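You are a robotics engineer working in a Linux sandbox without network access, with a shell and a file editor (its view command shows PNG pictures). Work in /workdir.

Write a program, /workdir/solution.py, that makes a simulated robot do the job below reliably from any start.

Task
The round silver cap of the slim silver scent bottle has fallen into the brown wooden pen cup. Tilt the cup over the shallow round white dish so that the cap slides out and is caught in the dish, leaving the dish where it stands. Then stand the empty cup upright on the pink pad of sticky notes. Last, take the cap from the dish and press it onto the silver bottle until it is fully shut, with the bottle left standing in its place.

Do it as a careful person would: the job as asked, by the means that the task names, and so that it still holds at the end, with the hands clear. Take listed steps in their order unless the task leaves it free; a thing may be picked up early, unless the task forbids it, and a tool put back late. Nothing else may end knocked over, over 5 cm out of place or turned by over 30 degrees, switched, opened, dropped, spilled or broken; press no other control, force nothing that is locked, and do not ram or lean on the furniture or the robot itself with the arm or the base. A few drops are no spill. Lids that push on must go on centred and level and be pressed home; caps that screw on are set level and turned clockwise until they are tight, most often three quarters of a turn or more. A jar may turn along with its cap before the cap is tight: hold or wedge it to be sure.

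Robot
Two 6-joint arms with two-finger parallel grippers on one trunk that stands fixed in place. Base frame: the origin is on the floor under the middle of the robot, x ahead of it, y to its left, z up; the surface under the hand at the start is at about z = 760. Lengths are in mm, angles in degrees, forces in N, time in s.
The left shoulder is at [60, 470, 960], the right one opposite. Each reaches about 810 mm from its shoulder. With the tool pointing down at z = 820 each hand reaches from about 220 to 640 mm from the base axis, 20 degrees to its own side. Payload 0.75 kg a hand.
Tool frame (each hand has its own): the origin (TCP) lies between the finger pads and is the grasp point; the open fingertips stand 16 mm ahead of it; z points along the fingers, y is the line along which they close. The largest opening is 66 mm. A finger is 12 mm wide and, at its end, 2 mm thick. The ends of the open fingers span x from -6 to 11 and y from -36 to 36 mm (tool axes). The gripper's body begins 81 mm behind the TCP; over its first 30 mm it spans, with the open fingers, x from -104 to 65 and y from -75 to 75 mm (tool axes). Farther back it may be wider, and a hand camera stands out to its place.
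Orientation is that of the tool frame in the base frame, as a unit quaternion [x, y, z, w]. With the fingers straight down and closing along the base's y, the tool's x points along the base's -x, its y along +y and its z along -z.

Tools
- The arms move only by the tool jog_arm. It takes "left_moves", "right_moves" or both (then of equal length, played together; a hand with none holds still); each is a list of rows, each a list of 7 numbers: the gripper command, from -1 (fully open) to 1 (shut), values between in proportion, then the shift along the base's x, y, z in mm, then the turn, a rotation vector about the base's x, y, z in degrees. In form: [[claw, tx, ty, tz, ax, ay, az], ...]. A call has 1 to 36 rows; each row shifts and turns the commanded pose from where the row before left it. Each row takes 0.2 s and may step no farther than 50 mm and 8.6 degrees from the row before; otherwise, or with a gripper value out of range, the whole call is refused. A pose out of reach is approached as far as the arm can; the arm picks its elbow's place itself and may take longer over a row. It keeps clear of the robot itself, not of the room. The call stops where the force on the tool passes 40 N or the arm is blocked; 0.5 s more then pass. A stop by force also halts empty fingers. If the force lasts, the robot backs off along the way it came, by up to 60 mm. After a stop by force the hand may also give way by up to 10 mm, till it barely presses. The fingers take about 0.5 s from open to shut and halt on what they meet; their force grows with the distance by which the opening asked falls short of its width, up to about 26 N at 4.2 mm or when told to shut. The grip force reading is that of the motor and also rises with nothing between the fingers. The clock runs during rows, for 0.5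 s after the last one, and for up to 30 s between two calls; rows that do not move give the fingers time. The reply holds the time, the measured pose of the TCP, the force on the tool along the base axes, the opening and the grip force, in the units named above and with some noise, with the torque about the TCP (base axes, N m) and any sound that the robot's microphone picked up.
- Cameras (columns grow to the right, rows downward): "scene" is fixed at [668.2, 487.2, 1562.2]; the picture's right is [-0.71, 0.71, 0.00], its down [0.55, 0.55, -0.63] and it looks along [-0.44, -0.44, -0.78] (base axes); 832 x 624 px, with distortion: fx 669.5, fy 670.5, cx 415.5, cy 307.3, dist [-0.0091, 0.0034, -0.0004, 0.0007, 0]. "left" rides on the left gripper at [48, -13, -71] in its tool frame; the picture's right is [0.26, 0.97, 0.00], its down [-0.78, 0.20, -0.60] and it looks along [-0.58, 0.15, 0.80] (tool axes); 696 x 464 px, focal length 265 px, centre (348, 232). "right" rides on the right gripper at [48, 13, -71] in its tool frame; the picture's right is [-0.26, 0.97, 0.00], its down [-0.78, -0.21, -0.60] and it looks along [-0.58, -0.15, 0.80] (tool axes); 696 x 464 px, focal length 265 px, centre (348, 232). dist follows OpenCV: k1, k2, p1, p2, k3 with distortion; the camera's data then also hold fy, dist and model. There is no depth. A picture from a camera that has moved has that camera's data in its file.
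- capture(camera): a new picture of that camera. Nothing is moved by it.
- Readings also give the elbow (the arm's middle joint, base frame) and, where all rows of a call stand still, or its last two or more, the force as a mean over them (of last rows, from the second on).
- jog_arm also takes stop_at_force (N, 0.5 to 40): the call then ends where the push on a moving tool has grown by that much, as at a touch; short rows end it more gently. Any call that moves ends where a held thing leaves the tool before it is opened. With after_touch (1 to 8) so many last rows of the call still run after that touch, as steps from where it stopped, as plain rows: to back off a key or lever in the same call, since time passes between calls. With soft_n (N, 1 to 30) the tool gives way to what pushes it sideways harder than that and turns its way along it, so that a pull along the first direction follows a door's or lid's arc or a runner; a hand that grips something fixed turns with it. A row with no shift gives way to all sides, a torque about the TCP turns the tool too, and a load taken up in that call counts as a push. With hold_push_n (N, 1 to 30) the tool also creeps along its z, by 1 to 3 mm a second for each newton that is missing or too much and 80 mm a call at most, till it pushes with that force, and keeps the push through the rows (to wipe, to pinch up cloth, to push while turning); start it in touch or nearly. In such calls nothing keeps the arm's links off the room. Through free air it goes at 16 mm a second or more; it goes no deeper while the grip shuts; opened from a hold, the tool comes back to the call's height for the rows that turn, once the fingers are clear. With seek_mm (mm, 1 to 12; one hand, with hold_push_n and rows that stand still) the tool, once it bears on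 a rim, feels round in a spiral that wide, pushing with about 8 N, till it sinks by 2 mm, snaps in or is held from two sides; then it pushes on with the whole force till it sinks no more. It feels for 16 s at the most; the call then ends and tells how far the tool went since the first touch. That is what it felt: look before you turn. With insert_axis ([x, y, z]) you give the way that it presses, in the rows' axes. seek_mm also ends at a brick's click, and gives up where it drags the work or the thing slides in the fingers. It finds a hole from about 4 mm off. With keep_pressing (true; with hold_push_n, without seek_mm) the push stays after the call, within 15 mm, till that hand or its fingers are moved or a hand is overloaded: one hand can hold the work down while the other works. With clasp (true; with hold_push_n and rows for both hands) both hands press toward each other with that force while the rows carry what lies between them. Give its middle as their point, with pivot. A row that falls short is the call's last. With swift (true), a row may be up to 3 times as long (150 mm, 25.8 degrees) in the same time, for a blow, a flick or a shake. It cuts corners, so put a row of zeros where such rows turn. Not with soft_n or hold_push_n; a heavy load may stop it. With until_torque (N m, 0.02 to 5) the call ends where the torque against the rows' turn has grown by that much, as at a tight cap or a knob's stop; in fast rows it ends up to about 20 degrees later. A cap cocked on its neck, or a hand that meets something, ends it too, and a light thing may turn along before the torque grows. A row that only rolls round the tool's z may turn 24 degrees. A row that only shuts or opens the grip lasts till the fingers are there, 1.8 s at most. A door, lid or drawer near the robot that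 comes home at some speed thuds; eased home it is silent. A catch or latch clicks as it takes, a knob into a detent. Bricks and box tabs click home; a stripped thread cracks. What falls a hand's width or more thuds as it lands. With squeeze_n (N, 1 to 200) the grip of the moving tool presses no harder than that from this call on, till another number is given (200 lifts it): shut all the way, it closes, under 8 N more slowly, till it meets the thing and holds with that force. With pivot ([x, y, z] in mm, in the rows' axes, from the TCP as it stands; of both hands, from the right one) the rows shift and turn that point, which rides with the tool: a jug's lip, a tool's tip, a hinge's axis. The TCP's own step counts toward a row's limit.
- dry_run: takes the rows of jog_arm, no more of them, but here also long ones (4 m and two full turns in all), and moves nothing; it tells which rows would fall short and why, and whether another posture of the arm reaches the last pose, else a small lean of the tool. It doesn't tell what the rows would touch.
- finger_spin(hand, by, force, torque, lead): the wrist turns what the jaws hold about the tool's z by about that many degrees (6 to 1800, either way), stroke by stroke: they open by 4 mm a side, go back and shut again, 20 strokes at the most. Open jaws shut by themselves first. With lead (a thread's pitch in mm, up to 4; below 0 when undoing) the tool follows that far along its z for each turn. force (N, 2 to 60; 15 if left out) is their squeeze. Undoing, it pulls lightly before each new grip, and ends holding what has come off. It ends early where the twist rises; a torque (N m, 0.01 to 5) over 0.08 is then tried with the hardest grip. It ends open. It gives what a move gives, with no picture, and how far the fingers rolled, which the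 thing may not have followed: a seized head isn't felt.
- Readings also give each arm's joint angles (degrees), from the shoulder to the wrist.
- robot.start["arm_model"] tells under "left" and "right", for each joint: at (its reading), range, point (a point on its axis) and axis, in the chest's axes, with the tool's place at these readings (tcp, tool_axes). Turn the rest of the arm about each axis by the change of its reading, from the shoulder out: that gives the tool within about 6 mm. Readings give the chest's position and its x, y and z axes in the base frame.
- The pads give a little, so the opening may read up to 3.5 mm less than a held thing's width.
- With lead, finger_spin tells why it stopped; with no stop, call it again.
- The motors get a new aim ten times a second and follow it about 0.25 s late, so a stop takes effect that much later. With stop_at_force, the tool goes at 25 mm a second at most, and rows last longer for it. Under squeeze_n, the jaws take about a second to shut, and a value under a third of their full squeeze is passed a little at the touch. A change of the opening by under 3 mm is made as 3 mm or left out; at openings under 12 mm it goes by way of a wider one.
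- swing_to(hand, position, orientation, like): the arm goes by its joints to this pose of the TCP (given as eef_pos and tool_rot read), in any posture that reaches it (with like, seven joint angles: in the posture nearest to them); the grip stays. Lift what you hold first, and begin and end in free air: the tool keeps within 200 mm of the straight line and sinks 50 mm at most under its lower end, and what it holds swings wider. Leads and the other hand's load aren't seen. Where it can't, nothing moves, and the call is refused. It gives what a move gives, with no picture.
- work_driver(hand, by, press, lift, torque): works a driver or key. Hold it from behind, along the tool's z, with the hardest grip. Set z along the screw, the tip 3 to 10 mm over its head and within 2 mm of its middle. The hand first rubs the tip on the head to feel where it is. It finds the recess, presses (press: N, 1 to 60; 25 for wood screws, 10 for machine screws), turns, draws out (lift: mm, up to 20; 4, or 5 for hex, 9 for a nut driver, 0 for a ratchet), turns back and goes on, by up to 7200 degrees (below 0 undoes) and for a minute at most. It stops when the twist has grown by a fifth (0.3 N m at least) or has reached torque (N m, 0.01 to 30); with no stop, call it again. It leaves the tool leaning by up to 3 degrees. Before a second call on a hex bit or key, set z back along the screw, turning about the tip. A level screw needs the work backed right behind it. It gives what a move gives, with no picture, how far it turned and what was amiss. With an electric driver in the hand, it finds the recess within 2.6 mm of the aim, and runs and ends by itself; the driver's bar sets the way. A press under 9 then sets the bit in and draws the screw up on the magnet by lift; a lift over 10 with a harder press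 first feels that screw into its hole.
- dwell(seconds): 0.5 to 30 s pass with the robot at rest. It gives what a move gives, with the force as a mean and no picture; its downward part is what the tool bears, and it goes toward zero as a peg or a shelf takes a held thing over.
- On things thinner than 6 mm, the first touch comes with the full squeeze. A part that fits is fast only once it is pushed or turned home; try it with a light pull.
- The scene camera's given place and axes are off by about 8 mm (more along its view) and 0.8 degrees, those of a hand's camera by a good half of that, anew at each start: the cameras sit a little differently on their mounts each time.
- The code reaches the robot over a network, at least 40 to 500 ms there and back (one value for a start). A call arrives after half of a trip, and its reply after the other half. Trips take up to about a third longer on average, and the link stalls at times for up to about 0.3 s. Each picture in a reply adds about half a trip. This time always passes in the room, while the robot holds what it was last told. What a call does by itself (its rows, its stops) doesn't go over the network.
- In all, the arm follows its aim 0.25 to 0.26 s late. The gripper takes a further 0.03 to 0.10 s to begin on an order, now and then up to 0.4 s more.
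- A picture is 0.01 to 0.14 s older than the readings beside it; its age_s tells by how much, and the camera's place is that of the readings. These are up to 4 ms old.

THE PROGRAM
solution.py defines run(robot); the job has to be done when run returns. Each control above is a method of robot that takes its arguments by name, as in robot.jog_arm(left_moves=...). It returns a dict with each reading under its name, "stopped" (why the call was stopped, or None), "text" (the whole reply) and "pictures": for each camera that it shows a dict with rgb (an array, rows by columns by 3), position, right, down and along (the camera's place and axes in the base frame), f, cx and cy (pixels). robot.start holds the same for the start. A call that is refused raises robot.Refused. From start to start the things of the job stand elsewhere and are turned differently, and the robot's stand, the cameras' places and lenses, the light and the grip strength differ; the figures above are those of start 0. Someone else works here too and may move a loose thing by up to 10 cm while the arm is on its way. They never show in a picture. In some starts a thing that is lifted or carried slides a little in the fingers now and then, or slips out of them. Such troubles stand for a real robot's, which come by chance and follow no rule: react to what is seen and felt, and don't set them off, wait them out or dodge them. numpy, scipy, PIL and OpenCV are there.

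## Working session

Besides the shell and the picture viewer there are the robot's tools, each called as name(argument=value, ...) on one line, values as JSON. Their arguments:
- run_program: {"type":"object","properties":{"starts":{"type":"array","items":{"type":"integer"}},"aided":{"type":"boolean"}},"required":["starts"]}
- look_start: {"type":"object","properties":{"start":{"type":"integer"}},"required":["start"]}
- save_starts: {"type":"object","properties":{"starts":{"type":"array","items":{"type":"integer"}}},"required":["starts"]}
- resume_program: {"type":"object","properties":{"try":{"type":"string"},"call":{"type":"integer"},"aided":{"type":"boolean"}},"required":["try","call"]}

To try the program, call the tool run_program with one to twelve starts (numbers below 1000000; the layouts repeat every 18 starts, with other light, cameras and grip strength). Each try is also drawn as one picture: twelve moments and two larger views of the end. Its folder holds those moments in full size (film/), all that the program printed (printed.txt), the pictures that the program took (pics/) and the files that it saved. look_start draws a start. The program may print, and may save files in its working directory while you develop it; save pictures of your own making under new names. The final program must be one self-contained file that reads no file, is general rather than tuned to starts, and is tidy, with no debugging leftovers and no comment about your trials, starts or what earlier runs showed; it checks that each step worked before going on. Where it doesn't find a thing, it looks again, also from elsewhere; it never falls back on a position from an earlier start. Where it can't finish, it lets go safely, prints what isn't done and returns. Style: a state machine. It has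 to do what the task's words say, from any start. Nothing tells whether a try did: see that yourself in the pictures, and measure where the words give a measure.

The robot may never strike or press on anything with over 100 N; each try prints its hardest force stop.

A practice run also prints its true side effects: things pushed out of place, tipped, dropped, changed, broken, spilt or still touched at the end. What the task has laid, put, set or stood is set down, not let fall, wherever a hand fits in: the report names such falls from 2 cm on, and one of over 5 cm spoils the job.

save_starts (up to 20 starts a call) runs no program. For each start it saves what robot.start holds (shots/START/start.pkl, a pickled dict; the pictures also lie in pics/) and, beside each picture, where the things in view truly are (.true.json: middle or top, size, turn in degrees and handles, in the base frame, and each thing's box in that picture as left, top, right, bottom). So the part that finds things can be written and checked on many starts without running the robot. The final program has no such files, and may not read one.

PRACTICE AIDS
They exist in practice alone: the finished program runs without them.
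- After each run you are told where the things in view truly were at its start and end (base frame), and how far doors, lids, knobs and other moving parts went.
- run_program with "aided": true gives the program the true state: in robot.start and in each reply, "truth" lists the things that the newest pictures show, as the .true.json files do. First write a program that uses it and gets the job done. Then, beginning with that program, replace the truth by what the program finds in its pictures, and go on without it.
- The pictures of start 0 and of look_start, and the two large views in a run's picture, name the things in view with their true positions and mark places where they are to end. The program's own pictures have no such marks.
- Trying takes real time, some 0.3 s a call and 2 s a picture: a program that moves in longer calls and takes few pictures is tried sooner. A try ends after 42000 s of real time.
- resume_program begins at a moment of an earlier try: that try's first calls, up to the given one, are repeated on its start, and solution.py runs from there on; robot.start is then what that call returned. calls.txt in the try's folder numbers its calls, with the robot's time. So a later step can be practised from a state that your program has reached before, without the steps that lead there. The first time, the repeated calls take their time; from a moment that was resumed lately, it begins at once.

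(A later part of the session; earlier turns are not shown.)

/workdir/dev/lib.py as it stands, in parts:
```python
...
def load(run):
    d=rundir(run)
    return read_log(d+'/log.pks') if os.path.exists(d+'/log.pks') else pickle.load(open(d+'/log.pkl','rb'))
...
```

```bash
cd /workdir && for f in dev/lib.py dev/spy.py dev/mont.py dev/e10.py dev/e11.py dev/e13.py dev/e14.py dev/e18.py dev/e20.py; do echo "#### $f"; cat $f; done; ls runs
```

```text
#### dev/lib.py
import sys,glob,pickle,json,types,time,os
import numpy as np, cv2
np.set_printoptions(suppress=True,linewidth=200,precision=2)
def source(): return ''.join(open(f).read() for f in sorted(glob.glob('/workdir/src/[a-z]_*.py')))
S=types.ModuleType('S'); exec(compile(source(),'src','exec'),S.__dict__)
globals().update({k:v for k,v in S.__dict__.items() if not k.startswith('__')})
def rundir(run):
    r,_,s=str(run).partition('_'); return glob.glob(f'/workdir/runs/{int(r):03d}_'+(f'start{s}' if s else '*'))[0]
from spy import Spy,read_log
def load(run):
    d=rundir(run)
    return read_log(d+'/log.pks') if os.path.exists(d+'/log.pks') else pickle.load(open(d+'/log.pkl','rb'))
def shot(s):
    d=pickle.load(open(f'/workdir/shots/{s}/start.pkl','rb'))
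    return d,{t['name']:t for c in('left','right','scene') for t in json.load(open(f'/workdir/shots/{s}/pics/000_{c}.true.json'))['things']}
S_NAMES=S.NAMES if hasattr(S,'NAMES') else None
NAMES=dict(cup='wooden pen cup',dish='trinket dish',pad='sticky notes',bottle='silver scent bottle',cap='silver bottle cap')
def tpose(t): return pose([*t['centre'][:2],t['foot_top_z'][0]],about_z(t['yaw']))
def draw(view,items,at=None,z=3,w=400,h=400,text='',gamma=1):
    im=np.clip(255*(view.image[:,:,::-1]/255)**gamma,0,255).astype(np.uint8); im[view.free==0]//=2
    c=view.pixels(np.array(at,float)) if at is not None else np.array(im.shape[1::-1])/2
    o=np.array([w/2,h/2])-c*z; im=cv2.warpAffine(im,np.c_[np.eye(2)*z,o],(w,h),flags=cv2.INTER_CUBIC)
    for k,(sh,f) in enumerate(items):
        _,u,_=view.outline(sh,f)
        for a in u[view.shows(u)]: cv2.circle(im,tuple(((a*z+o)*16).astype(int)),14,[(0,255,0),(0,0,255),(255,128,0),(0,255,255)][k%4],-1,cv2.LINE_AA,4)
    cv2.putText(im,text,(4,16),0,.5,(0,255,255),1,cv2.LINE_AA); return im
def sheet(ims,cols,path='/workdir/tmp/m.png'):
    ims=list(ims)
    while len(ims)%cols: ims.append(np.zeros_like(ims[0]))
    cv2.imwrite(path,np.vstack([np.hstack(ims[i:i+cols]) for i in range(0,len(ims),cols)]))
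def tool_of(read,h): return pose(read[h+'_eef_pos'],Rotation.from_quat(read[h+'_tool_rot']).as_matrix())
def mount_of(start,h):
    v=View(start['pictures'][h]); T=tool_of(start,h); F=Fingers(start[h+'_gripper_width'])
    pr=Prior(T,5,.5); best=None
    for c in sweep(v,F,[shifted(T,d*unit(T[:3,3]-v.eye)) for d in(-10,-6,-3,0,3,6,10)],35,3):
        c=refine([v],F,c,pr); a=v.agreement(F,c)[0]
        if best is None or a>best[0]: best=(a,c)
    return T,best[1],best[0]
def hand_view(l,corr):
    h=l['cam']; T=tool_of(l['read'],h); v=View(l['pic']); v.camera=T@corr@inverse(T)@v.camera
    for w in Fingers(l['read'][h+'_gripper_width']).wedges: v.hide(carry(T,w))
    return v
#### dev/spy.py
"""Wraps the robot so that every call and picture is logged (development only)."""
import pickle,numpy as np,cv2,os
class Spy:
    def __init__(s,robot):
        s._r=robot; s.start=robot.start; s.Refused=robot.Refused; s.truth={}; s.tag=''; s.last=robot.start; s.n=0; s.calls=0; s.f=open('log.pks','wb'); s.note(robot.start)
        if 'left_eef_pos' in s.start:
            for c,p in s.start.get('pictures',{}).items(): s.dump(c,p,s.start)
    def note(s,r):
        for t in r.get('truth') or []: s.truth[t['name']]=t
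    def dump(s,c,p,r):
        q=dict(p); q['rgb']=cv2.imencode('.png',np.asarray(p['rgb']),[cv2.IMWRITE_PNG_COMPRESSION,1])[1]
        pickle.dump(dict(tag=s.tag,cam=c,pic=q,truth=r.get('truth'),call=s.calls,read={k:v for k,v in s.last.items() if k not in('pictures','truth','text')}),s.f); s.f.flush(); s.n+=1
    def __getattr__(s,name):
        def f(**kw):
            r=getattr(s._r,name)(**kw); s.note(r); s.calls+=1
            if name=='capture': s.dump(kw['camera'],r['pictures'][kw['camera']],r)
            elif 'left_eef_pos' in r:
                s.last=r
                snd=[l for l in r['text'].split('\n') if any(w in l.lower() for w in('sound','heard','click','thud','microph'))]
                if snd or r['stopped']: print('   [call',s.calls,r['stopped'],snd,']')
            return r
        return f
def read_log(path):
    out=[]
    with open(path,'rb') as f:
        while True:
            try: l=pickle.load(f)
            except Exception: break
            l['pic']['rgb']=cv2.imdecode(l['pic']['rgb'],1); out.append(l)
    return out
#### dev/mont.py
from lib import *
def grid(ims,cols,w=660):
    out=[]
    for im in ims:
        s=min(w/im.shape[1],w*2/3/im.shape[0]); t=cv2.resize(im,None,fx=s,fy=s,interpolation=cv2.INTER_AREA if s<1 else cv2.INTER_CUBIC)
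        c=np.zeros((int(w*2/3)+1,w+1,3),np.uint8); c[:t.shape[0],:t.shape[1]]=t; out.append(c)
    while len(out)%cols: out.append(np.zeros_like(out[0]))
    return np.vstack([np.hstack(out[i:i+cols]) for i in range(0,len(out),cols)])
if __name__=='__main__':
    # usage: mont.py cols RUN[_start]:python-filter ...   (filter on i, tag, cam, n)
    cols=int(sys.argv[1]); ims=[]
    for a in sys.argv[2:]:
        r,e=a.split(':',1); L=load(r)
        for i,l in enumerate(L):
            if eval(e,dict(i=i,tag=l['tag'],cam=l['cam'],n=len(L))):
                im=np.ascontiguousarray(l['pic']['rgb'][:,:,::-1]); cv2.putText(im,f"{r} {i} {l['tag']}",(5,22),0,0.8,(0,255,0),2); ims.append(im)
    cv2.imwrite('/workdir/tmp/m.png',grid(ims,cols,min(696,1800//cols)))
#### dev/e10.py
import sys; sys.path.insert(0,'/workdir/dev')
from lib import *
from e8 import tell,NAMES_
import traceback
class Dev(S.Job):
    def note(s,*w): print(s.rig.robot.calls,*w,'|',tell(s.rig.robot,*{'cup':['cup'],'load':['cup'],'pad':['pad','cup'],'stood':['cup','pad'],'moved':['cup','dish','pad','bottle']}.get(w[0],[])))
    def not_found(s,sh):
        print('NOT FOUND',S.NAMES[sh]); s.layout.places[sh]=tpose(s.rig.robot.truth[NAMES_[S.NAMES[sh]]])
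    def watch(s,t):
        r=s.rig.robot; r.tag=f'tau{t}'; a=s.arm
        if t=='down' or t in(90,120,138,146,153):
            s.rig.picture('scene'); c=a.tool@a.load.frame
            print(r.calls,t,'pred',carry(c,CUP.middle),round(angle_between(c[:3,2],UP)),tell(r,'cup','cap'),r.truth[NAMES_['cup']]['foot_top_z'],a.opening)
    def find_cap(s):
        r=s.rig.robot; D=s.layout[DISH][:3,3]; room=s.room()
        s.travel(S.PARKED); r.tag='clear'; s.rig.picture('scene'); print('clear call',r.calls,tell(r,'cap','dish'))
        s.arm=arm=min(s.rig.arms,key=lambda a:size(a.shoulder-D))
        for dh,pt,dist in((0,75,110),(0,75,50),(50,75,50),(-50,75,50)):
            ax=aim(arm.radial(D)+dh,pt); F=pose(D+UP*20-ax[:,2]*dist+ax[:,0]*(dist*.6-10),ax); q=arm.posture(F,arm.joints)
            if q is None or room.clearance(arm,[q])<0: print('skip',dh,pt); continue
            s.travel(q); r.tag=f'cap {dh} {pt} {dist}'; arm.look()
        s.travel(S.PARKED)
        c,d=r.truth[NAMES_['cap']],r.truth[NAMES_['dish']]
        print('cap',np.array(c['centre'])-[*d['centre'][:2],760],c['tilt'],c['yaw'],file=s.out)
def drive(job,state):
    while state:
        job.rig.robot.tag=state.__name__; print('--',state.__name__,job.rig.robot.calls); state=state()
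def run(robot):
    so=sys.stdout; sys.stdout=open('dbg.txt','w',buffering=1)
    try:
        job=Dev(Spy(robot)); job.out=so; drive(job,job.survey)
    except Exception: traceback.print_exc(file=sys.stdout); print(traceback.format_exc()[-200:],file=so)
    finally: sys.stdout=so
#### dev/e11.py
import sys; sys.path.insert(0,'/workdir/dev')
from lib import *
from e8 import tell,NAMES_
from e10 import drive
import traceback
class Dev(S.Job):
    def note(s,*w): print(s.rig.robot.calls,*w,'|',tell(s.rig.robot,*{'cup':['cup'],'cap':['cap'],'load':['cap'],'bottle':['cap','bottle']}.get(w[0],[])))
    def watch(s,t): s.rig.robot.tag=str(t); s.arm.look(); s.note('cap',t)
    def resumed(s):
        s.rig.call('dwell',seconds=.5); r=s.rig.robot
        for a in s.rig.arms: print('mount',a.calibrate(s.rig.picture(a.name)),a.mount[:3,3])
        v=s.layout.scene()
        for sh in(DISH,BOTTLE):
            if not s.layout.find(v,sh): print('NOT FOUND'); s.layout.places[sh]=tpose(r.truth[NAMES_[S.NAMES[sh]]])
        for sh in(CUP,PAD): s.layout.places[sh]=tpose(r.truth[NAMES_[S.NAMES[sh]]])
        return s.find_cap
    def measure(s,doubt):
        a=s.arm; v=a.look(); c=track(v,CAP,a.tool@a.load.frame,2,3); a.load=Load(CAP,inverse(a.tool)@c.frame)
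        v.hide(carry(c.frame,CAP.hull),2); b=track(v,BOTTLE,s.bottle,doubt,2); s.bottle=b.frame if b.fit>.4 else s.bottle
        rel=carry(inverse(b.frame),c.frame[:3,3]); hd=about_z(heading_of(b.frame[:3,0]))
        T=s.rig.robot.truth; tr=np.array(T[NAMES_['cap']]['centre'])-T[NAMES_['bottle']]['centre']+[0,0,59-19]
        mid=hd@carry(inverse(b.frame),carry(c.frame,UP*19))-UP*19
        s.note('bottle',round(c.fit,2),round(b.fit,2),round(b.share,2),'base',hd@rel,'mid',mid,'true',tr,'lean',round(angle_between(c.frame[:3,2],b.frame[:3,2]),1),'F',a.reading('force'))
    def fit_cap(s):
        a=s.arm; s.bottle=s.layout[BOTTLE]; print('heading',s.plan.heading,a.joints)
        s.measure(15); a.move(cap_descent(a,a.load,s.bottle,s.plan.heading)[1],8,within=2)
        s.measure(3); a.move(cap_descent(a,a.load,s.bottle,s.plan.heading)[2],8,within=1.5)
        for h in(124,123,123,119,116,113,110,107,104,101,98):
            s.measure(2)
            a.move(on_bottle(a.load,s.bottle,s.plan.heading,h),5,within=.8 if h>120 else None)
        s.measure(2); s.rig.picture('scene')
def run(robot):
    so=sys.stdout; sys.stdout=open('dbg.txt','w',buffering=1)
    try:
        job=Dev(Spy(robot)); job.out=so; drive(job,job.resumed)
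    except Exception: traceback.print_exc(file=sys.stdout); print(traceback.format_exc()[-200:],file=so)
    finally: sys.stdout=so
#### dev/e13.py
import sys; sys.path.insert(0,'/workdir/dev')
from lib import *
from e8 import tell,NAMES_
from e10 import drive
import e11,traceback
S.CAP_HOLDS={(0,0):12,(12,0):6,(25,0):0,(40,0):0,(55,0):3}
class Dev(e11.Dev):
    def reach_bottle(s):
        s.plan=cap_fitting(s.arm,s.room(),s.arm.load,s.layout[BOTTLE]); a=s.arm
        s.travel(s.plan.path[0]); s.obs=[x for x in s.rig.arms if x is not a][0]
        room=s.layout.room(balls=a.balls(s.plan.path[0])+a.balls(s.plan.path[-1])); w=watch_post(s.obs,room,s.layout[BOTTLE],s.plan.heading); print('post',w.info,w.path[0])
        s.obs.run(route(s.obs,room,s.obs.joints,w.path[0])); return s.fit_cap
    def rel(s,tag):
        r=s.rig.robot; r.tag=tag; s.arm.look(); s.obs.look(); T=r.truth; c,b=T[NAMES_['cap']],T[NAMES_['bottle']]
        d=np.array(c['centre'])-b['centre']+[0,0,59-19]
        print(r.calls,tag,d,'tilt',c['tilt'],b['tilt'],b['centre'],c['foot_top_z'],'F',s.arm.reading('force'),'z',round(s.arm.tool[2,3],1),s.arm.opening); return d
    def go(s,tag,aim_,within=None):
        a=s.arm; d=s.rel(tag); a.move(pose(a.tool[:3,3]+aim_-d,s.axes),5,within=within)
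    def fit_cap(s):
        a=s.arm; B=s.layout[BOTTLE]; print('heading',s.plan.heading,a.joints); s.rel('beside')
        over=on_bottle(a.load,B,s.plan.heading,150); a.move(over,10,within=2); s.axes=over[:3,:3]
        for h in(135,128,124): s.go(f'h{h}',[0,0,h],1)
        s.rel('over')
        for off in OFFS:
            s.go('side',[*off,123],.8); s.go('side',[*off,122],.8); s.rel(f'side{off}'); top=a.tool
            for dz in(4,8,12,16):
                a.move(shifted(top,-UP*dz),4); s.rel(f'down{dz}')
            if off!=OFFS[-1]: a.move(top,4); s.rel('up')
        for F in(5,10,15,20,25,30):
            a.send([np.zeros(6)]*8,hold_push_n=F,insert_axis=[0,0,-1]); print(s.rig.readings['text'][:300]); s.rel(f'press{F}')
        a.grip(40); s.rel('open'); a.move(cap_approach(a.tool)[0],8); s.rel('away'); s.rig.picture('scene')
OFFS=[(0,0)]
def run(robot):
    so=sys.stdout; sys.stdout=open('dbg.txt','w',buffering=1)
    try:
        job=Dev(Spy(robot)); job.out=so; drive(job,job.resumed)
    except Exception: traceback.print_exc(file=sys.stdout); print(traceback.format_exc()[-200:],file=so)
    finally: sys.stdout=so
#### dev/e14.py
import sys; sys.path.insert(0,'/workdir/dev')
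from lib import *
from e8 import tell,NAMES_
from e10 import drive
import e13,traceback
class Dev(e13.Dev):
    def resumed(s):
        s.rig.call('dwell',seconds=.5); r=s.rig.robot; s.obs,s.arm=s.rig.arms; a=s.arm
        a.mount=pose([-5.23,-1.34,4.71]); s.obs.mount=pose([3.99,-1.72,-5.77]); a.claw=-.2
        s.rel('start'); B=tpose(r.truth[NAMES_['bottle']]); top=carry(B,UP*146)
        a.move(shifted(a.tool,UP*50),10); a.grip(0); ax=aim(a.radial(top),75)
        s.layout.places[BOTTLE]=B; q=max(a.postures(pose(top+UP*45-ax@[3,0,16],ax)),key=a.leeway); print(q); s.travel(q)
        for h,d in((20,10),(8,3),(4,2),(4,2)):
            r.tag='top'; v=a.look(); b=track(v,BOTTLE,B,d,2); B=b.frame; print(round(b.fit,2),B[:3,3]); s.obs.look(); top=carry(B,UP*146)
            a.move(pose(top+UP*h-ax@[3,0,16],ax),5,within=1)
        t0=a.tool
        for dz in range(2,26,2):
            a.move(shifted(t0,-UP*dz),3); s.rel(f'down{dz}')
        a.move(t0,5); s.rel('up'); s.rig.picture('scene')
def run(robot):
    so=sys.stdout; sys.stdout=open('dbg.txt','w',buffering=1)
    try:
        job=Dev(Spy(robot)); job.out=so; drive(job,job.resumed)
    except Exception: traceback.print_exc(file=sys.stdout); print(traceback.format_exc()[-200:],file=so)
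    finally: sys.stdout=so
#### dev/e18.py
import sys; sys.path.insert(0,'/workdir/dev')
from lib import *
from e8 import tell,NAMES_
from e10 import drive
import e13,traceback
class Dev(e13.Dev):
    def m(s,tag,doubt=2):
        r=s.rig.robot; r.tag=tag; a=s.arm; g=s.g; v=a.look(); c=track(v,CAP,g.cap,1.5,2); a.load=Load(CAP,inverse(a.tool)@c.frame); pred=g.offset
        ok=g.measure(v,doubt); T=r.truth; ct,b=T[NAMES_['cap']],T[NAMES_['bottle']]; d=np.array(ct['centre'])-b['centre']+[0,0,59-19-1.3]
        print(f"{r.calls:3d} {tag:8s}",int(ok),round(c.fit,2),np.round(g.info,2),'pred',pred,'off',g.offset,'lean',turn_vector(align(g.bottle[:3,2],g.cap[:3,2]))[:2].round(1),'true',d,ct['tilt'],b['tilt'],'Fz',a.reading('force')[2]); return ok
    def aimat(s,h,off=(0,0)): return shifted(on_bottle(s.arm.load,s.g.bottle,s.plan.heading,h),[*off,0])
    def fit_cap(s):
        a=s.arm; s.g=g=Gauge(a,s.layout[BOTTLE]); print('heading',s.plan.heading,a.joints); p=g.post(s.obs,s.layout[BOTTLE]); print('post',p.fit,p.frame[:3,3])
        w=g.watcher; g.watcher=None; s.m('beside',18)
        a.move(cap_descent(a,a.load,g.bottle,s.plan.heading)[1],8,within=3); s.m('nearer',5)
        a.move(s.aimat(128),8,within=2); g.watcher=w; s.m('over',3)
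        rng=np.random.default_rng(1)
        for k in range(14):
            an=rng.uniform(0,6.28); off=np.array([np.cos(an),np.sin(an)])*(0,1,1.5,2,2.5)[k%5]
            a.move(s.aimat(121,off),5); s.m('high')
            for n in range(8):
                sh,sp=difference(a.tool,s.aimat(119,off))
                if size(sh[:2])<.5 and abs(sh[2])<.8: break
                a.nudge(.8*sh,.5*sp)
            s.m(f'hover{n}'); print('      want',off)
            for h in(116,113.5):
                sh,sp=difference(a.tool,s.aimat(h,off)); sh[2]=max(sh[2],-3.5); a.nudge(sh*[.5,.5,1],sp*0,1e4); s.m(f'down{h}')
            print('      IN' if g.offset[2]<115.5 else '      BLOCKED')
            a.nudge(UP*5,np.zeros(3),1e4); a.nudge(UP*3,np.zeros(3),1e4); s.m('up',3)
def run(robot):
    so=sys.stdout; sys.stdout=open('dbg.txt','w',buffering=1)
    try:
        job=Dev(Spy(robot)); job.out=so; drive(job,job.resumed)
    except Exception: traceback.print_exc(file=sys.stdout); print(traceback.format_exc()[-200:],file=so)
    finally: sys.stdout=so
#### dev/e20.py
import sys; sys.path.insert(0,'/workdir/dev')
from lib import *
from e8 import tell,NAMES_
from e10 import drive
import e18,traceback
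class Dev(e18.Dev):
    def fit_cap(s):
        a=s.arm; s.g=g=Gauge(a,s.layout[BOTTLE]); print('heading',s.plan.heading,a.joints); p=g.post(s.obs,s.layout[BOTTLE]); print('post',p.fit,p.frame[:3,3])
        w=g.watcher; g.watcher=None; s.m('beside',18)
        a.move(cap_descent(a,a.load,g.bottle,s.plan.heading)[1],8,within=3); s.m('nearer',5)
        a.move(s.aimat(128),8,within=2); g.watcher=w; s.m('over',3)
        slant=(about_z(a.radial(g.bottle[:3,3]))@[-.3,.2,0])[:2]
        for k in range(8):
            a.move(s.aimat(NECK+26,slant*24),8); a.move(s.aimat(NECK+17,slant*15),5); looks=[9,5,3]; log=[]; low=0
            for n in range(60):
                off=g.offset; h=off[2]-NECK
                if looks and h<looks[0]:
                    looks=[x for x in looks if x<=h]; s.m('glide',2); off=g.offset; h=off[2]-NECK
                err=slant*max(h-4,0)-off[:2]; log.append(np.r_[off[:2],h])
                dz=np.clip(.3*h,.8,2.5) if h>3.5 or size(err)<.5 or h<1.2 else 0
                low+=dz*(h<1)
                if h<-2.5 or low>5.5: break
                a.send([[*(.6*err*(h>.8)),-dz,0,0,0]])
            print('   ',' '.join('%.1f,%.1f,%.1f'%tuple(x) for x in log if x[2]<6))
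            s.m('down'); print('      IN' if g.offset[2]<115.5 else '      BLOCKED',n)
            a.nudge(UP*5,np.zeros(3),1e4); a.nudge(UP*3,np.zeros(3),1e4); s.m('up',3)
def run(robot):
    so=sys.stdout; sys.stdout=open('dbg.txt','w',buffering=1)
    try:
        job=Dev(Spy(robot)); job.out=so; drive(job,job.resumed)
    except Exception: traceback.print_exc(file=sys.stdout); print(traceback.format_exc()[-200:],file=so)
    finally: sys.stdout=so
002_start0
003_start0
004_start0
005_start3
006_start0
007_start0
008_start0
009_start0
010_start0
010_start5
010_start9
011_start5
012_start0
012_start3
013_start3
014_start0
014_start1
014_start11
014_start2
014_start4
014_start6
015_start6
016_start6
017_start17
017_start4
017_start7
018_start2
019_start2
020_start2
021_start2
022_start2
023_start2
024_start2
025_start2
025_start7
026_start2
027_start2
028_start2
```

```bash
cd /workdir && cat runs/028_start2/dbg.txt | cut -c1-260; ls runs/028_start2; cat dev/e8.py | head -30
```

```text
-- resumed 0
mount 1.1417325735703219 [ 3.99 -1.72 -5.77]
mount 1.3140062216256692 [-5.23 -1.34  4.71]
-- find_cap 4
6 cap 0.71 1.01 [481.66  38.72 780.85] [-0.3  -0.95 -0.01] 2.1054110692434733 | cap [483.0, 42.0, 780.0] t90
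-- reach_cap 6
6 plan right (25, 0) 35 [ 49.28  55.38  56.87   3.84  40.92 152.64] [ 34.14  17.67 130.45 -30.92 -35.87  17.42] | 
-- take_cap 9
10 cap 0.45 1.0 [481.17  41.64 780.92] [-0.29 -0.96  0.04] | cap [483.0, 42.0, 780.0] t90
13 cap 0.49 1.0 [481.13  41.91 781.01] [-0.3  -0.95  0.09] | cap [483.0, 42.0, 780.0] t90
15 cap 0.46 1.0 [481.29  42.03 780.95] [-0.3  -0.95  0.04] | cap [483.0, 42.0, 780.0] t90
25 cap 0.5 1.0 [481.01  42.61 780.64] [-0.31 -0.95  0.03] | cap [483.0, 42.0, 780.0] t90
30 cap at | cap [483.0, 42.0, 780.0] t90
31 grip 23.7 21.3 | 
33 load 0.65 0.76 (array([-0.13,  0.45,  1.58]), array([-0.19,  0.24,  0.42])) 23.7 | cap [483.0, 43.0, 813.0] t90
-- reach_bottle 33
post (-15, 40, 165, 119, 25) [ 53.65  36.66  80.44  47.6   21.36 -59.12]
-- fit_cap 38
heading 53.54398674311473 [ 22.66   8.74 139.61 -47.75 -40.18  25.67]
post 0.6204144395439273 [ 427.16 -141.51  760.41]
 40 beside   1 0.75 [0.57 0.82] pred [-13.3  -67.83 115.66] off [ -9.18 -78.29 118.54] lean [-3.7 -0. ] true [-11.  -79.  115.7] 1 0 Fz 7.6
 42 nearer   1 0.73 [0.72 0.6 ] pred [ -4.8  -30.39 128.87] off [ -7.04 -34.89 128.89] lean [ 1.7 -0.7] true [ -6.  -33.  128.7] 2 0 Fz 3.7
 45 over     1 0.74 [ 0.71  0.46  0.48  0.68 -3.15] pred [  0.95   0.86 126.76] off [  1.86   3.36 126.75] lean [-0.6 -0.6] true [  2.    3.  126.7] 1 0 Fz 2.2
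 51 glide    1 0.69 [0.74 0.44 0.47 0.68 0.48] pred [ -4.02  -1.32 123.35] off [ -3.52  -1.37 122.63] lean [ 1.8 -0.7] true [ -4.   -2.  123.7] 2 0 Fz 5.9
 54 glide    1 0.67 [ 0.75  0.45  0.49  0.68 -0.58] pred [ -2.41  -0.62 121.17] off [ -1.84  -0.03 121.14] lean [ 2.5 -0.9] true [ -2.   -1.  121.7] 2 0 Fz 4.4
 58 glide    1 0.69 [0.7  0.44 0.51 0.67 0.7 ] pred [  0.27   0.87 119.58] off [  0.08   0.26 119.2 ] lean [ 2.6 -0.8] true [  0.    0.  120.7] 2 0 Fz 5.6
    -3.5,-1.4,5.8 -1.8,-0.0,4.3 0.3,1.2,3.1 0.1,0.3,2.4 0.6,-0.4,2.5 0.6,-0.4,2.5 0.6,-0.4,2.5 0.7,-0.4,2.7 1.2,-0.5,2.9 1.7,-0.6,3.3 0.9,0.7,3.6 0.8,0.8,3.6 0.4,0.8,3.4 -0.0,0.3,2.9 -0.2,0.3,2.7 -0.1,0.6,3.2 0.4,0.7,3.2 0.2,0.6,3.2 0.2,0.6,3.2 -1.0,-0.1,2.0 -
 87 down     1 0.71 [ 0.75  0.46  0.49  0.72 -1.87] pred [  1.62  -0.4  115.53] off [ -0.3   -0.92 115.77] lean [ 2.8 -1. ] true [  0.   -1.  116.7] 2 1 Fz 7.6
      BLOCKED 32
 91 up       1 0.69 [ 0.73  0.4   0.49  0.73 -2.77] pred [ -2.61  -0.4  117.09] off [ -1.06  -0.02 117.81] lean [3.4 0.1] true [ -2.   -2.  117.7] 3 0 Fz 5.6
 97 glide    1 0.68 [ 0.76  0.44  0.52  0.67 -0.61] pred [ -4.07   0.27 123.39] off [ -3.91   0.96 122.91] lean [ 0.3 -1.1] true [ -4.    1.  123.7] 1 0 Fz 4.2
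100 glide    1 0.73 [ 0.74  0.45  0.46  0.67 -0.07] pred [ -2.52   0.35 121.73] off [ -2.88   0.24 121.32] lean [ 0.9 -2. ] true [ -3.    0.  122.7] 1 0 Fz 4.1
103 glide    1 0.72 [ 0.75  0.45  0.5   0.66 -0.07] pred [ -1.33   0.2  120.24] off [ -1.15   0.32 119.98] lean [ 0.9 -2. ] true [ -2.    0.  120.7] 1 0 Fz 4.4
    -2.9,0.2,4.5 -1.2,0.3,3.2 0.2,0.1,3.3 0.3,0.1,3.3 0.3,0.4,1.2 0.9,-0.2,1.5 1.4,-0.2,1.9 1.5,-0.3,2.0 1.8,-0.4,2.1 1.6,0.1,2.1 0.6,-0.1,1.1 0.8,0.3,1.6 0.3,1.1,2.1 -0.4,1.2,1.9 -0.4,1.2,1.8 -0.8,1.2,1.5 -0.4,0.0,1.0 -0.6,-0.3,0.9 -0.6,0.1,1.4 -0.3,-0.4,1.3 
129 down     1 0.73 [ 0.7   0.46  0.49  0.72 -2.47] pred [ -0.09  -0.05 115.39] off [  0.15  -0.05 115.92] lean [ 0.5 -0.7] true [ -1.   -1.  116.7] 1 0 Fz 5.5
      BLOCKED 28
133 up       1 0.76 [ 0.72  0.44  0.47  0.68 -1.64] pred [ -0.97  -2.47 118.15] off [ -0.93  -2.8  118.51] lean [ 1.5 -1.1] true [ -2.   -3.  118.7] 1 0 Fz 6.1
139 glide    1 0.7 [0.71 0.45 0.47 0.68 0.03] pred [ -4.05  -0.88 123.47] off [ -4.58  -0.68 122.77] lean [ 0.8 -1.1] true [ -5.   -1.  123.7] 2 0 Fz 5.0
143 glide    1 0.72 [0.7  0.45 0.5  0.68 0.34] pred [ -1.43  -0.68 119.75] off [ -1.19  -0.7  119.65] lean [ 0.8 -1.1] true [ -2.   -1.  120.7] 2 0 Fz 3.8
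147 glide    1 0.72 [0.7  0.43 0.49 0.67 0.79] pred [  0.85   0.29 118.91] off [  0.2   -0.02 118.74] lean [ 0.4 -1.5] true [  0.    0.  119.7] 2 0 Fz 4.7
    -4.6,-0.7,6.0 -2.3,-0.9,5.3 -1.2,-0.7,2.9 -0.0,0.1,3.5 0.2,-0.0,1.9 0.4,-0.1,0.6 0.6,0.2,1.0 0.8,0.2,-0.2 0.9,0.4,-1.2 1.0,0.4,-2.0 1.3,0.5,-2.9
155 down     1 0.72 [ 0.75  0.47  0.45  0.73 -2.91] pred [  0.6    0.62 114.5 ] off [  0.29   1.83 115.35] lean [-1.6  0.2] true [  1.    1.  115.7] 1 0 Fz 5.9
      IN 12
159 up       1 0.72 [ 0.76  0.4   0.51  0.69 -0.88] pred [  2.28   3.97 123.67] off [  3.42   2.8  123.29] lean [ 2.1 -2.4] true [  3.    2.  124.7] 2 0 Fz 5.7
164 glide    1 0.65 [0.66 0.47 0.44 0.66 0.97] pred [ -4.47  -1.08 124.76] off [ -5.27  -1.08 124.53] lean [-0.3  1.1] true [ -5.   -1.  125.7] 3 0 Fz 4.0
168 glide    1 0.74 [0.7  0.46 0.49 0.68 1.07] pred [ -1.26  -0.62 120.48] off [ -1.22  -0.78 120.16] lean [0.3 0.1] true [ -1.   -1.  121.7] 3 0 Fz 4.0
172 glide    1 0.76 [0.7  0.45 0.49 0.67 0.17] pred [  0.08  -0.29 119.31] off [ -0.19  -0.21 119.53] lean [ 0.8 -0.4] true [  0.    0.  120.7] 3 0 Fz 5.9
    -3.9,-0.6,5.6 -1.2,-0.8,3.4 -1.2,-0.8,3.4 -0.2,-0.2,2.7 -0.2,-0.2,2.8 0.2,-0.4,2.4 1.2,0.3,2.4 1.2,0.4,1.9 1.2,0.4,1.9 1.5,0.5,2.3 1.2,0.9,2.4 1.2,0.9,2.4 0.7,0.3,1.4 -0.5,-0.5,0.2 -0.7,0.0,0.7 -0.9,0.2,1.0 -0.7,0.4,1.5 -0.9,0.5,1.4 -0.8,0.1,1.2 -0.2,0.0,1
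198 down     1 0.78 [ 0.68  0.46  0.44  0.71 -1.06] pred [  1.3    0.22 113.33] off [  1.11  -0.38 113.64] lean [0.8 0.3] true [  1.    0.  114.7] 2 0 Fz 6.1
      IN 29
202 up       1 0.71 [ 0.76  0.47  0.51  0.72 -3.01] pred [ -4.16  -0.2  116.69] off [ -3.49   0.06 117.35] lean [1.6 0.9] true [ -4.    0.  117.7] 2 0 Fz 6.5
207 glide    1 0.69 [0.72 0.47 0.47 0.65 0.37] pred [ -5.48   0.37 125.35] off [ -5.8    0.69 124.28] lean [-0.5 -0.6] true [ -6.    1.  125.7] 2 0 Fz 4.4
211 glide    1 0.71 [ 0.7   0.46  0.5   0.66 -0.18] pred [ -2.33   0.08 119.85] off [ -2.29   0.21 120.25] lean [ 0.6 -1.1] true [ -3.    0.  121.7] 2 0 Fz 5.5
215 glide    1 0.72 [0.69 0.44 0.47 0.65 1.09] pred [ -0.12   0.41 119.12] off [ -0.41  -0.19 118.9 ] lean [ 0.7 -1.5] true [ -1.    0.  119.7] 2 0 Fz 4.7
    -3.7,1.1,5.5 -2.3,0.2,3.5 -1.2,0.1,4.3 -0.4,-0.2,2.1 -0.4,-0.1,1.6 0.9,0.1,-0.4 1.0,0.1,-0.5 1.2,0.0,-1.3 1.6,-0.1,-1.0 2.3,0.0,-0.7 2.0,-0.0,-1.4 2.1,0.1,-1.8
225 down     1 0.73 [ 0.67  0.39  0.49  0.73 -1.  ] pred [  2.37   0.2  115.53] off [  2.32   0.21 115.78] lean [ 1.  -1.7] true [  2.    0.  116.7] 2 0 Fz 6.0
      BLOCKED 13
229 up       1 0.71 [ 0.74  0.4   0.54  0.67 -1.77] pred [  1.96   1.83 123.39] off [  2.84   2.14 123.48] lean [ 3.4 -2.5] true [  2.    1.  124.7] 2 0 Fz 5.1
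236 glide    1 0.71 [0.67 0.45 0.45 0.67 1.13] pred [ -1.3   -1.56 122.66] off [ -2.23  -1.1  121.78] lean [-1.2 -0.4] true [ -2.    0.  122.7] 4 0 Fz 3.8
239 glide    1 0.74 [0.69 0.47 0.47 0.66 0.87] pred [ -1.02  -0.27 119.65] off [ -1.24  -0.25 119.94] lean [-1.4  0.6] true [ -1.    0.  121.7] 4 0 Fz 4.0
    -2.2,-1.1,5.0 -1.2,-0.2,3.1 -0.1,0.7,3.4 -0.1,0.7,3.4 0.0,0.5,3.3 0.0,0.5,3.3 0.4,0.3,3.6 0.5,0.4,4.2 0.9,0.7,5.0 1.2,0.6,4.9 0.2,0.2,3.5 0.1,0.2,3.5 0.5,0.2,1.3 -0.3,-0.5,0.1 -0.4,-0.5,0.2 -0.2,-0.5,0.1 -0.3,-0.3,-0.8 -0.1,-0.1,-1.2 -0.2,-0.2,-2.4 0.2,-0.
259 down     1 0.75 [ 0.72  0.47  0.43  0.74 -0.69] pred [  0.34  -0.16 113.43] off [  0.82  -0.39 114.12] lean [-1. -0.] true [  0.    0.  114.7] 4 0 Fz 6.9
      IN 22
263 up       1 0.71 [ 0.67  0.47  0.46  0.72 -5.17] pred [ -3.45  -2.65 115.73] off [ -0.73   0.64 117.1 ] lean [ 0.3 -0.1] true [ -2.   -2.  115.7] 2 2 Fz 4.6
268 glide    1 0.69 [0.73 0.49 0.41 0.64 1.23] pred [ -4.73  -0.55 125.05] off [ -7.43  -3.74 122.67] lean [-0.2  0.2] true [ -7.   -4.  124.7] 3 0 Fz 5.4
271 glide    1 0.7 [0.73 0.47 0.46 0.66 1.18] pred [ -3.53  -0.74 121.15] off [ -3.74  -0.96 121.44] lean [-0.1 -0.4] true [ -4.   -1.  122.7] 3 0 Fz 3.2
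274 glide    1 0.76 [ 0.75  0.47  0.47  0.66 -0.04] pred [ -1.95   0.74 119.93] off [ -2.1    0.73 120.02] lean [ 0.5 -0.6] true [ -2.    1.  120.7] 3 0 Fz 4.1
    -7.4,-3.7,5.9 -3.7,-1.0,4.6 -2.1,0.7,3.2 -1.3,0.4,2.4 -0.9,0.8,2.9 -0.1,0.6,3.4 0.4,-0.3,3.0 0.4,-0.1,3.3 0.9,-0.2,3.3 0.9,-0.2,3.3 0.9,-0.2,3.3 1.0,-0.2,3.4 1.0,-0.2,3.4 1.1,0.3,3.5 1.0,0.3,3.5 1.1,0.3,3.5 0.2,-0.3,2.1 0.5,-0.3,3.0 -0.3,1.0,3.3 -0.8,0.8,2
320 down     1 0.71 [ 0.71  0.46  0.44  0.75 -2.18] pred [  0.48   0.74 115.95] off [ -0.38   0.03 116.28] lean [ 1.9 -2.6] true [  0.    0.  116.7] 2 1 Fz 8.7
      BLOCKED 47
324 up       1 0.71 [ 0.69  0.41  0.49  0.7  -1.7 ] pred [ -2.89  -0.54 117.34] off [ -1.33   0.16 117.53] lean [ 3.4 -2.2] true [ -2.   -1.  118.7] 1 0 Fz 4.7
331 glide    1 0.7 [0.73 0.45 0.48 0.68 1.24] pred [ -2.82   0.15 123.65] off [ -3.39   0.5  122.44] lean [-1.1  1. ] true [ -3.    1.  124.7] 5 0 Fz 4.8
334 glide    1 0.73 [0.68 0.45 0.48 0.67 1.31] pred [ -1.06  -0.85 120.62] off [ -1.4   -0.68 120.8 ] lean [-1.   0.7] true [ -1.    0.  122.7] 5 0 Fz 4.1
337 glide    1 0.72 [0.67 0.45 0.5  0.67 0.26] pred [ -0.72   0.05 119.69] off [ -0.38   0.38 120.03] lean [-0.9  0.8] true [  0.    1.  121.7] 5 0 Fz 6.0
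    -3.4,0.5,5.6 -1.4,-0.7,4.0 -0.4,0.4,3.2 0.9,-0.1,3.3 0.9,-0.1,3.3 1.1,-0.2,3.4 1.4,-0.4,3.6 1.8,-0.3,4.2 2.0,0.5,5.3 1.4,0.9,5.3 0.2,0.1,3.5 0.2,0.2,1.7 0.5,0.1,1.0 0.2,-0.0,0.9 -0.6,0.5,-0.3 -0.6,0.5,-0.3 -0.5,0.6,-1.0 -0.4,0.9,-1.0 -0.1,1.6,-0.9
355 down     1 0.74 [ 0.77  0.45  0.47  0.74 -0.93] pred [  0.08   1.79 115.75] off [ -0.65   0.01 116.51] lean [0.3 0.2] true [  0.    1.  116.7] 4 1 Fz 9.3
      BLOCKED 21
359 up       1 0.68 [ 0.65  0.47  0.49  0.75 -2.26] pred [ -5.99   0.58 116.69] off [ -1.27   1.45 116.57] lean [ 1.3 -0.5] true [ -3.    0.  116.7] 3 2 Fz 7.5
calls.txt
dbg.txt
film
film.png
log.pks
pics
printed.txt
solution.py
import sys; sys.path.insert(0,'/workdir/dev')
from lib import *
PARK=np.array([0,-35,120,0,80,0.])
TILTS=[50,70,90,100,110,116,122,128,134]
def travel(arm,room,goal,opening=66,load=None,steepest=180):
    path=route(arm,room,arm.joints,goal,opening,load,steepest); assert path,'no route'; arm.run(path)
def tell(robot,*ks):
    return ' '.join(f"{k} {robot.truth[NAMES_[k]]['centre']} t{robot.truth[NAMES_[k]].get('tilt')}" for k in ks if NAMES_[k] in robot.truth)
NAMES_=dict(cup='wooden pen cup',dish='trinket dish',pad='sticky notes',bottle='silver scent bottle',cap='silver bottle cap')
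def run(robot):
    so=sys.stdout; sys.stdout=open('dbg.txt','w',buffering=1)
    try: go(Spy(robot))
    finally: sys.stdout=so
def go(robot):
    rig=Rig(robot); lay=Layout(rig)
    for arm in rig.arms: print('mount',round(arm.calibrate(robot.start['pictures'][arm.name]),2),arm.mount[:3,3]); arm.run(blend(arm.joints,PARK,4))
    v=lay.scene()
    for sh in(CUP,DISH,PAD,BOTTLE):
        if not lay.find(v,sh): print('NOT FOUND',S.NAMES[sh]); lay.places[sh]=tpose(robot.truth[NAMES_[S.NAMES[sh]]])
    for attempt in range(3):
        rest=lay.room([CUP]); plans=[]
        for arm in rig.arms:
            g=best_of(cup_grasps(arm,lay.room(),lay[CUP]))
            if g:
                load=Load(CUP,inverse(g.end)@lay[CUP]); p=cup_pour(arm,rest,load,lay[DISH],TILTS); d=cup_stand(arm,rest,load,lay[PAD])
                if p and d: g.merit+=p.merit+d.merit; plans.append(g)
        g=best_of(plans); arm=g.arm; rel=inverse(g.end)@lay[CUP]
        travel(arm,lay.room(),g.path[0]); robot.tag='standoff'
        mv=lay.recheck(lay.scene(),[CUP,DISH,PAD,BOTTLE]); print('moved',[S.NAMES[m] for m in mv])
        if not mv: break
```

View /workdir/start0/pics/000_scene.png

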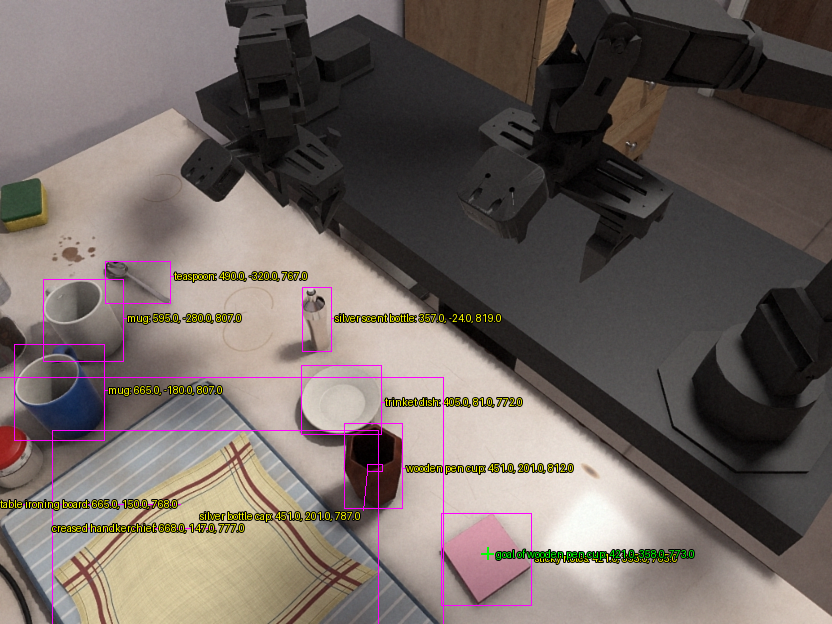

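```bash
cd /workdir && for r in 019 020; do echo "## $r"; grep -v "^time\|^left\|^right\|^chest" runs/${r}_start2/dbg.txt | tail -22 | cut -c1-170; done; echo; tail -22 runs/021_start2/dbg.txt | cut -c1-170
```

```text
## 019
-- resumed 0
mount 1.1417325735703219 [ 3.99 -1.72 -5.77]
mount 1.3138267865261752 [-5.23 -1.34  4.71]
-- find_cap 4
6 cap 0.72 1.0 [482.09  38.88 780.86] [-0.3  -0.95 -0.01] 0.8828856591120484 | cap [483.0, 42.0, 780.0] t90
-- reach_cap 6
6 plan right (25, 0) 35 [ 49.15  55.81  55.82   4.28  42.07 152.35] [ 34.04  18.29 130.33 -30.54 -36.3   16.97] | 
-- take_cap 9
10 cap 0.39 1.0 [481.8   42.27 778.41] [-0.3  -0.95 -0.  ] | cap [483.0, 42.0, 780.0] t90
Traceback (most recent call last):
  File "solution.py", line 36, in run
    job=Dev(Spy(robot)); job.out=so; drive(job,job.resumed)
                                     ~~~~~^^^^^^^^^^^^^^^^^
  File "/workdir/dev/e10.py", line 27, in drive
    job.rig.robot.tag=state.__name__; print('--',state.__name__,job.rig.robot.calls); state=state()
                                                                                            ~~~~~^^
  File "src", line 1397, in take_cap
S.Setback: the cap is not where it was
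## 020
heading 53.423908127839894 [ 22.82   9.15 139.53 -46.99 -40.75  24.59]
31 beside [-11. -79. 117.] tilt 2 0 [429.0, -139.0, 819.0] [876.0, 915.0] F [3.0, 1.1, 6.3] z 907.2 23.9
35 h135 [  4. -12. 154.] tilt 2 0 [429.0, -139.0, 819.0] [913.0, 952.0] F [11.5, 6.7, -6.5] z 943.5 23.9
39 h128 [ -1.   1. 133.] tilt 2 0 [429.0, -139.0, 819.0] [892.0, 932.0] F [-8.6, -7.9, 3.4] z 924.0 23.9
43 h124 [  0.   0. 127.] tilt 2 0 [429.0, -139.0, 819.0] [886.0, 926.0] F [0.1, 1.5, 3.7] z 918.3 23.9
54 over [  0.   0. 125.] tilt 3 0 [429.0, -139.0, 819.0] [884.0, 924.0] F [9.7, 6.7, -5.9] z 916.4 23.9
56 side [  0.   0. 125.] tilt 3 0 [429.0, -139.0, 819.0] [884.0, 924.0] F [9.7, 6.7, -5.9] z 916.4 23.9
60 side [  1.  -1. 122.] tilt 2 0 [429.0, -139.0, 819.0] [882.0, 921.0] F [-2.7, -3.0, 4.0] z 914.0 23.9
69 side(0, 0) [  1.   1. 124.] tilt 2 0 [429.0, -139.0, 819.0] [883.0, 922.0] F [-6.2, -7.2, 3.6] z 913.9 23.9
72 down4 [  1.   2. 122.] tilt 2 0 [429.0, -139.0, 819.0] [881.0, 920.0] F [3.9, 1.4, 5.5] z 912.5 23.9
75 down8 [  0.   3. 118.] tilt 2 0 [429.0, -139.0, 819.0] [877.0, 916.0] F [-4.3, -3.2, 6.9] z 908.6 23.9
78 down12 [  0.   3. 118.] tilt 4 1 [430.0, -140.0, 819.0] [877.0, 917.0] F [-7.8, -5.7, 10.4] z 908.3 23.9
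81 down16 [  3.   4. 111.] tilt 28 4 [427.0, -143.0, 820.0] [868.0, 915.0] F [-1.5, -1.3, 9.7] z 900.7 23.4
84 press5 [  3.   4. 111.] tilt 28 4 [427.0, -143.0, 820.0] [868.0, 915.0] F [-1.3, -1.8, 9.0] z 900.6 23.4
87 press10 [  4.   4. 111.] tilt 29 4 [427.0, -143.0, 820.0] [868.0, 915.0] F [-0.6, -0.3, 13.4] z 900.3 23.4
90 press15 [  5.   5. 111.] tilt 30 3 [428.0, -143.0, 820.0] [867.0, 915.0] F [-6.5, -4.2, 22.2] z 899.7 23.4
93 press20 [  4.   8. 112.] tilt 30 0 [428.0, -143.0, 819.0] [867.0, 914.0] F [-0.8, 1.5, 14.4] z 871.9 19.0
96 press25 [  5.  10. 111.] tilt 27 3 [430.0, -141.0, 820.0] [868.0, 914.0] F [-11.3, -6.7, 35.0] z 871.5 18.7
   [call 97 stopped in row 3 (right hand): the force on the tool passed its limit at 40 N (the readings are from after the stop); the commanded pose is now the measured o
99 press30 [  5.  10. 111.] tilt 26 4 [431.0, -140.0, 820.0] [868.0, 915.0] F [-0.6, 1.1, -2.0] z 871.5 18.7
102 open [  0.   0. 108.] tilt 0 0 [426.0, -143.0, 819.0] [868.0, 906.0] F [1.6, 0.4, -2.3] z 871.5 39.6
105 away [  0.   0. 108.] tilt 0 0 [426.0, -143.0, 819.0] [868.0, 906.0] F [9.1, 8.2, -8.4] z 903.4 39.6

-- resumed 0
3 start [  0.   0. 108.] tilt 0 0 [426.0, -143.0, 819.0] [868.0, 906.0] F [8.9, 8.3, -8.3] z 903.5 39.6
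Traceback (most recent call last):
  File "solution.py", line 23, in run
    job=Dev(Spy(robot)); job.out=so; drive(job,job.resumed)
                                     ~~~~~^^^^^^^^^^^^^^^^^
  File "/workdir/dev/e10.py", line 27, in drive
    job.rig.robot.tag=state.__name__; print('--',state.__name__,job.rig.robot.calls); state=state()
                                                                                            ~~~~~^^
  File "solution.py", line 12, in resumed
    a.move(pose(top+UP*35-ax@[3,0,16],ax),10,within=2)
    ~~~~~~^^^^^^^^^^^^^^^^^^^^^^^^^^^^^^^^^^^^^^^^^^^^
  File "src", line 629, in move
  File "src", line 624, in line
S.Setback: the right arm cannot make a straight move
```

```bash
cd /workdir/dev && python3 - <<'E'
from lib import *
L=load('28')
ims=[]
for i,l in enumerate(L):
    if l['tag']=='down' and len(ims)<2: ims.append(l['pic']['rgb'][:,:,::-1])
cv2.imwrite('/workdir/tmp/m.png',np.hstack(ims))
E
```

```text
(no output)
```

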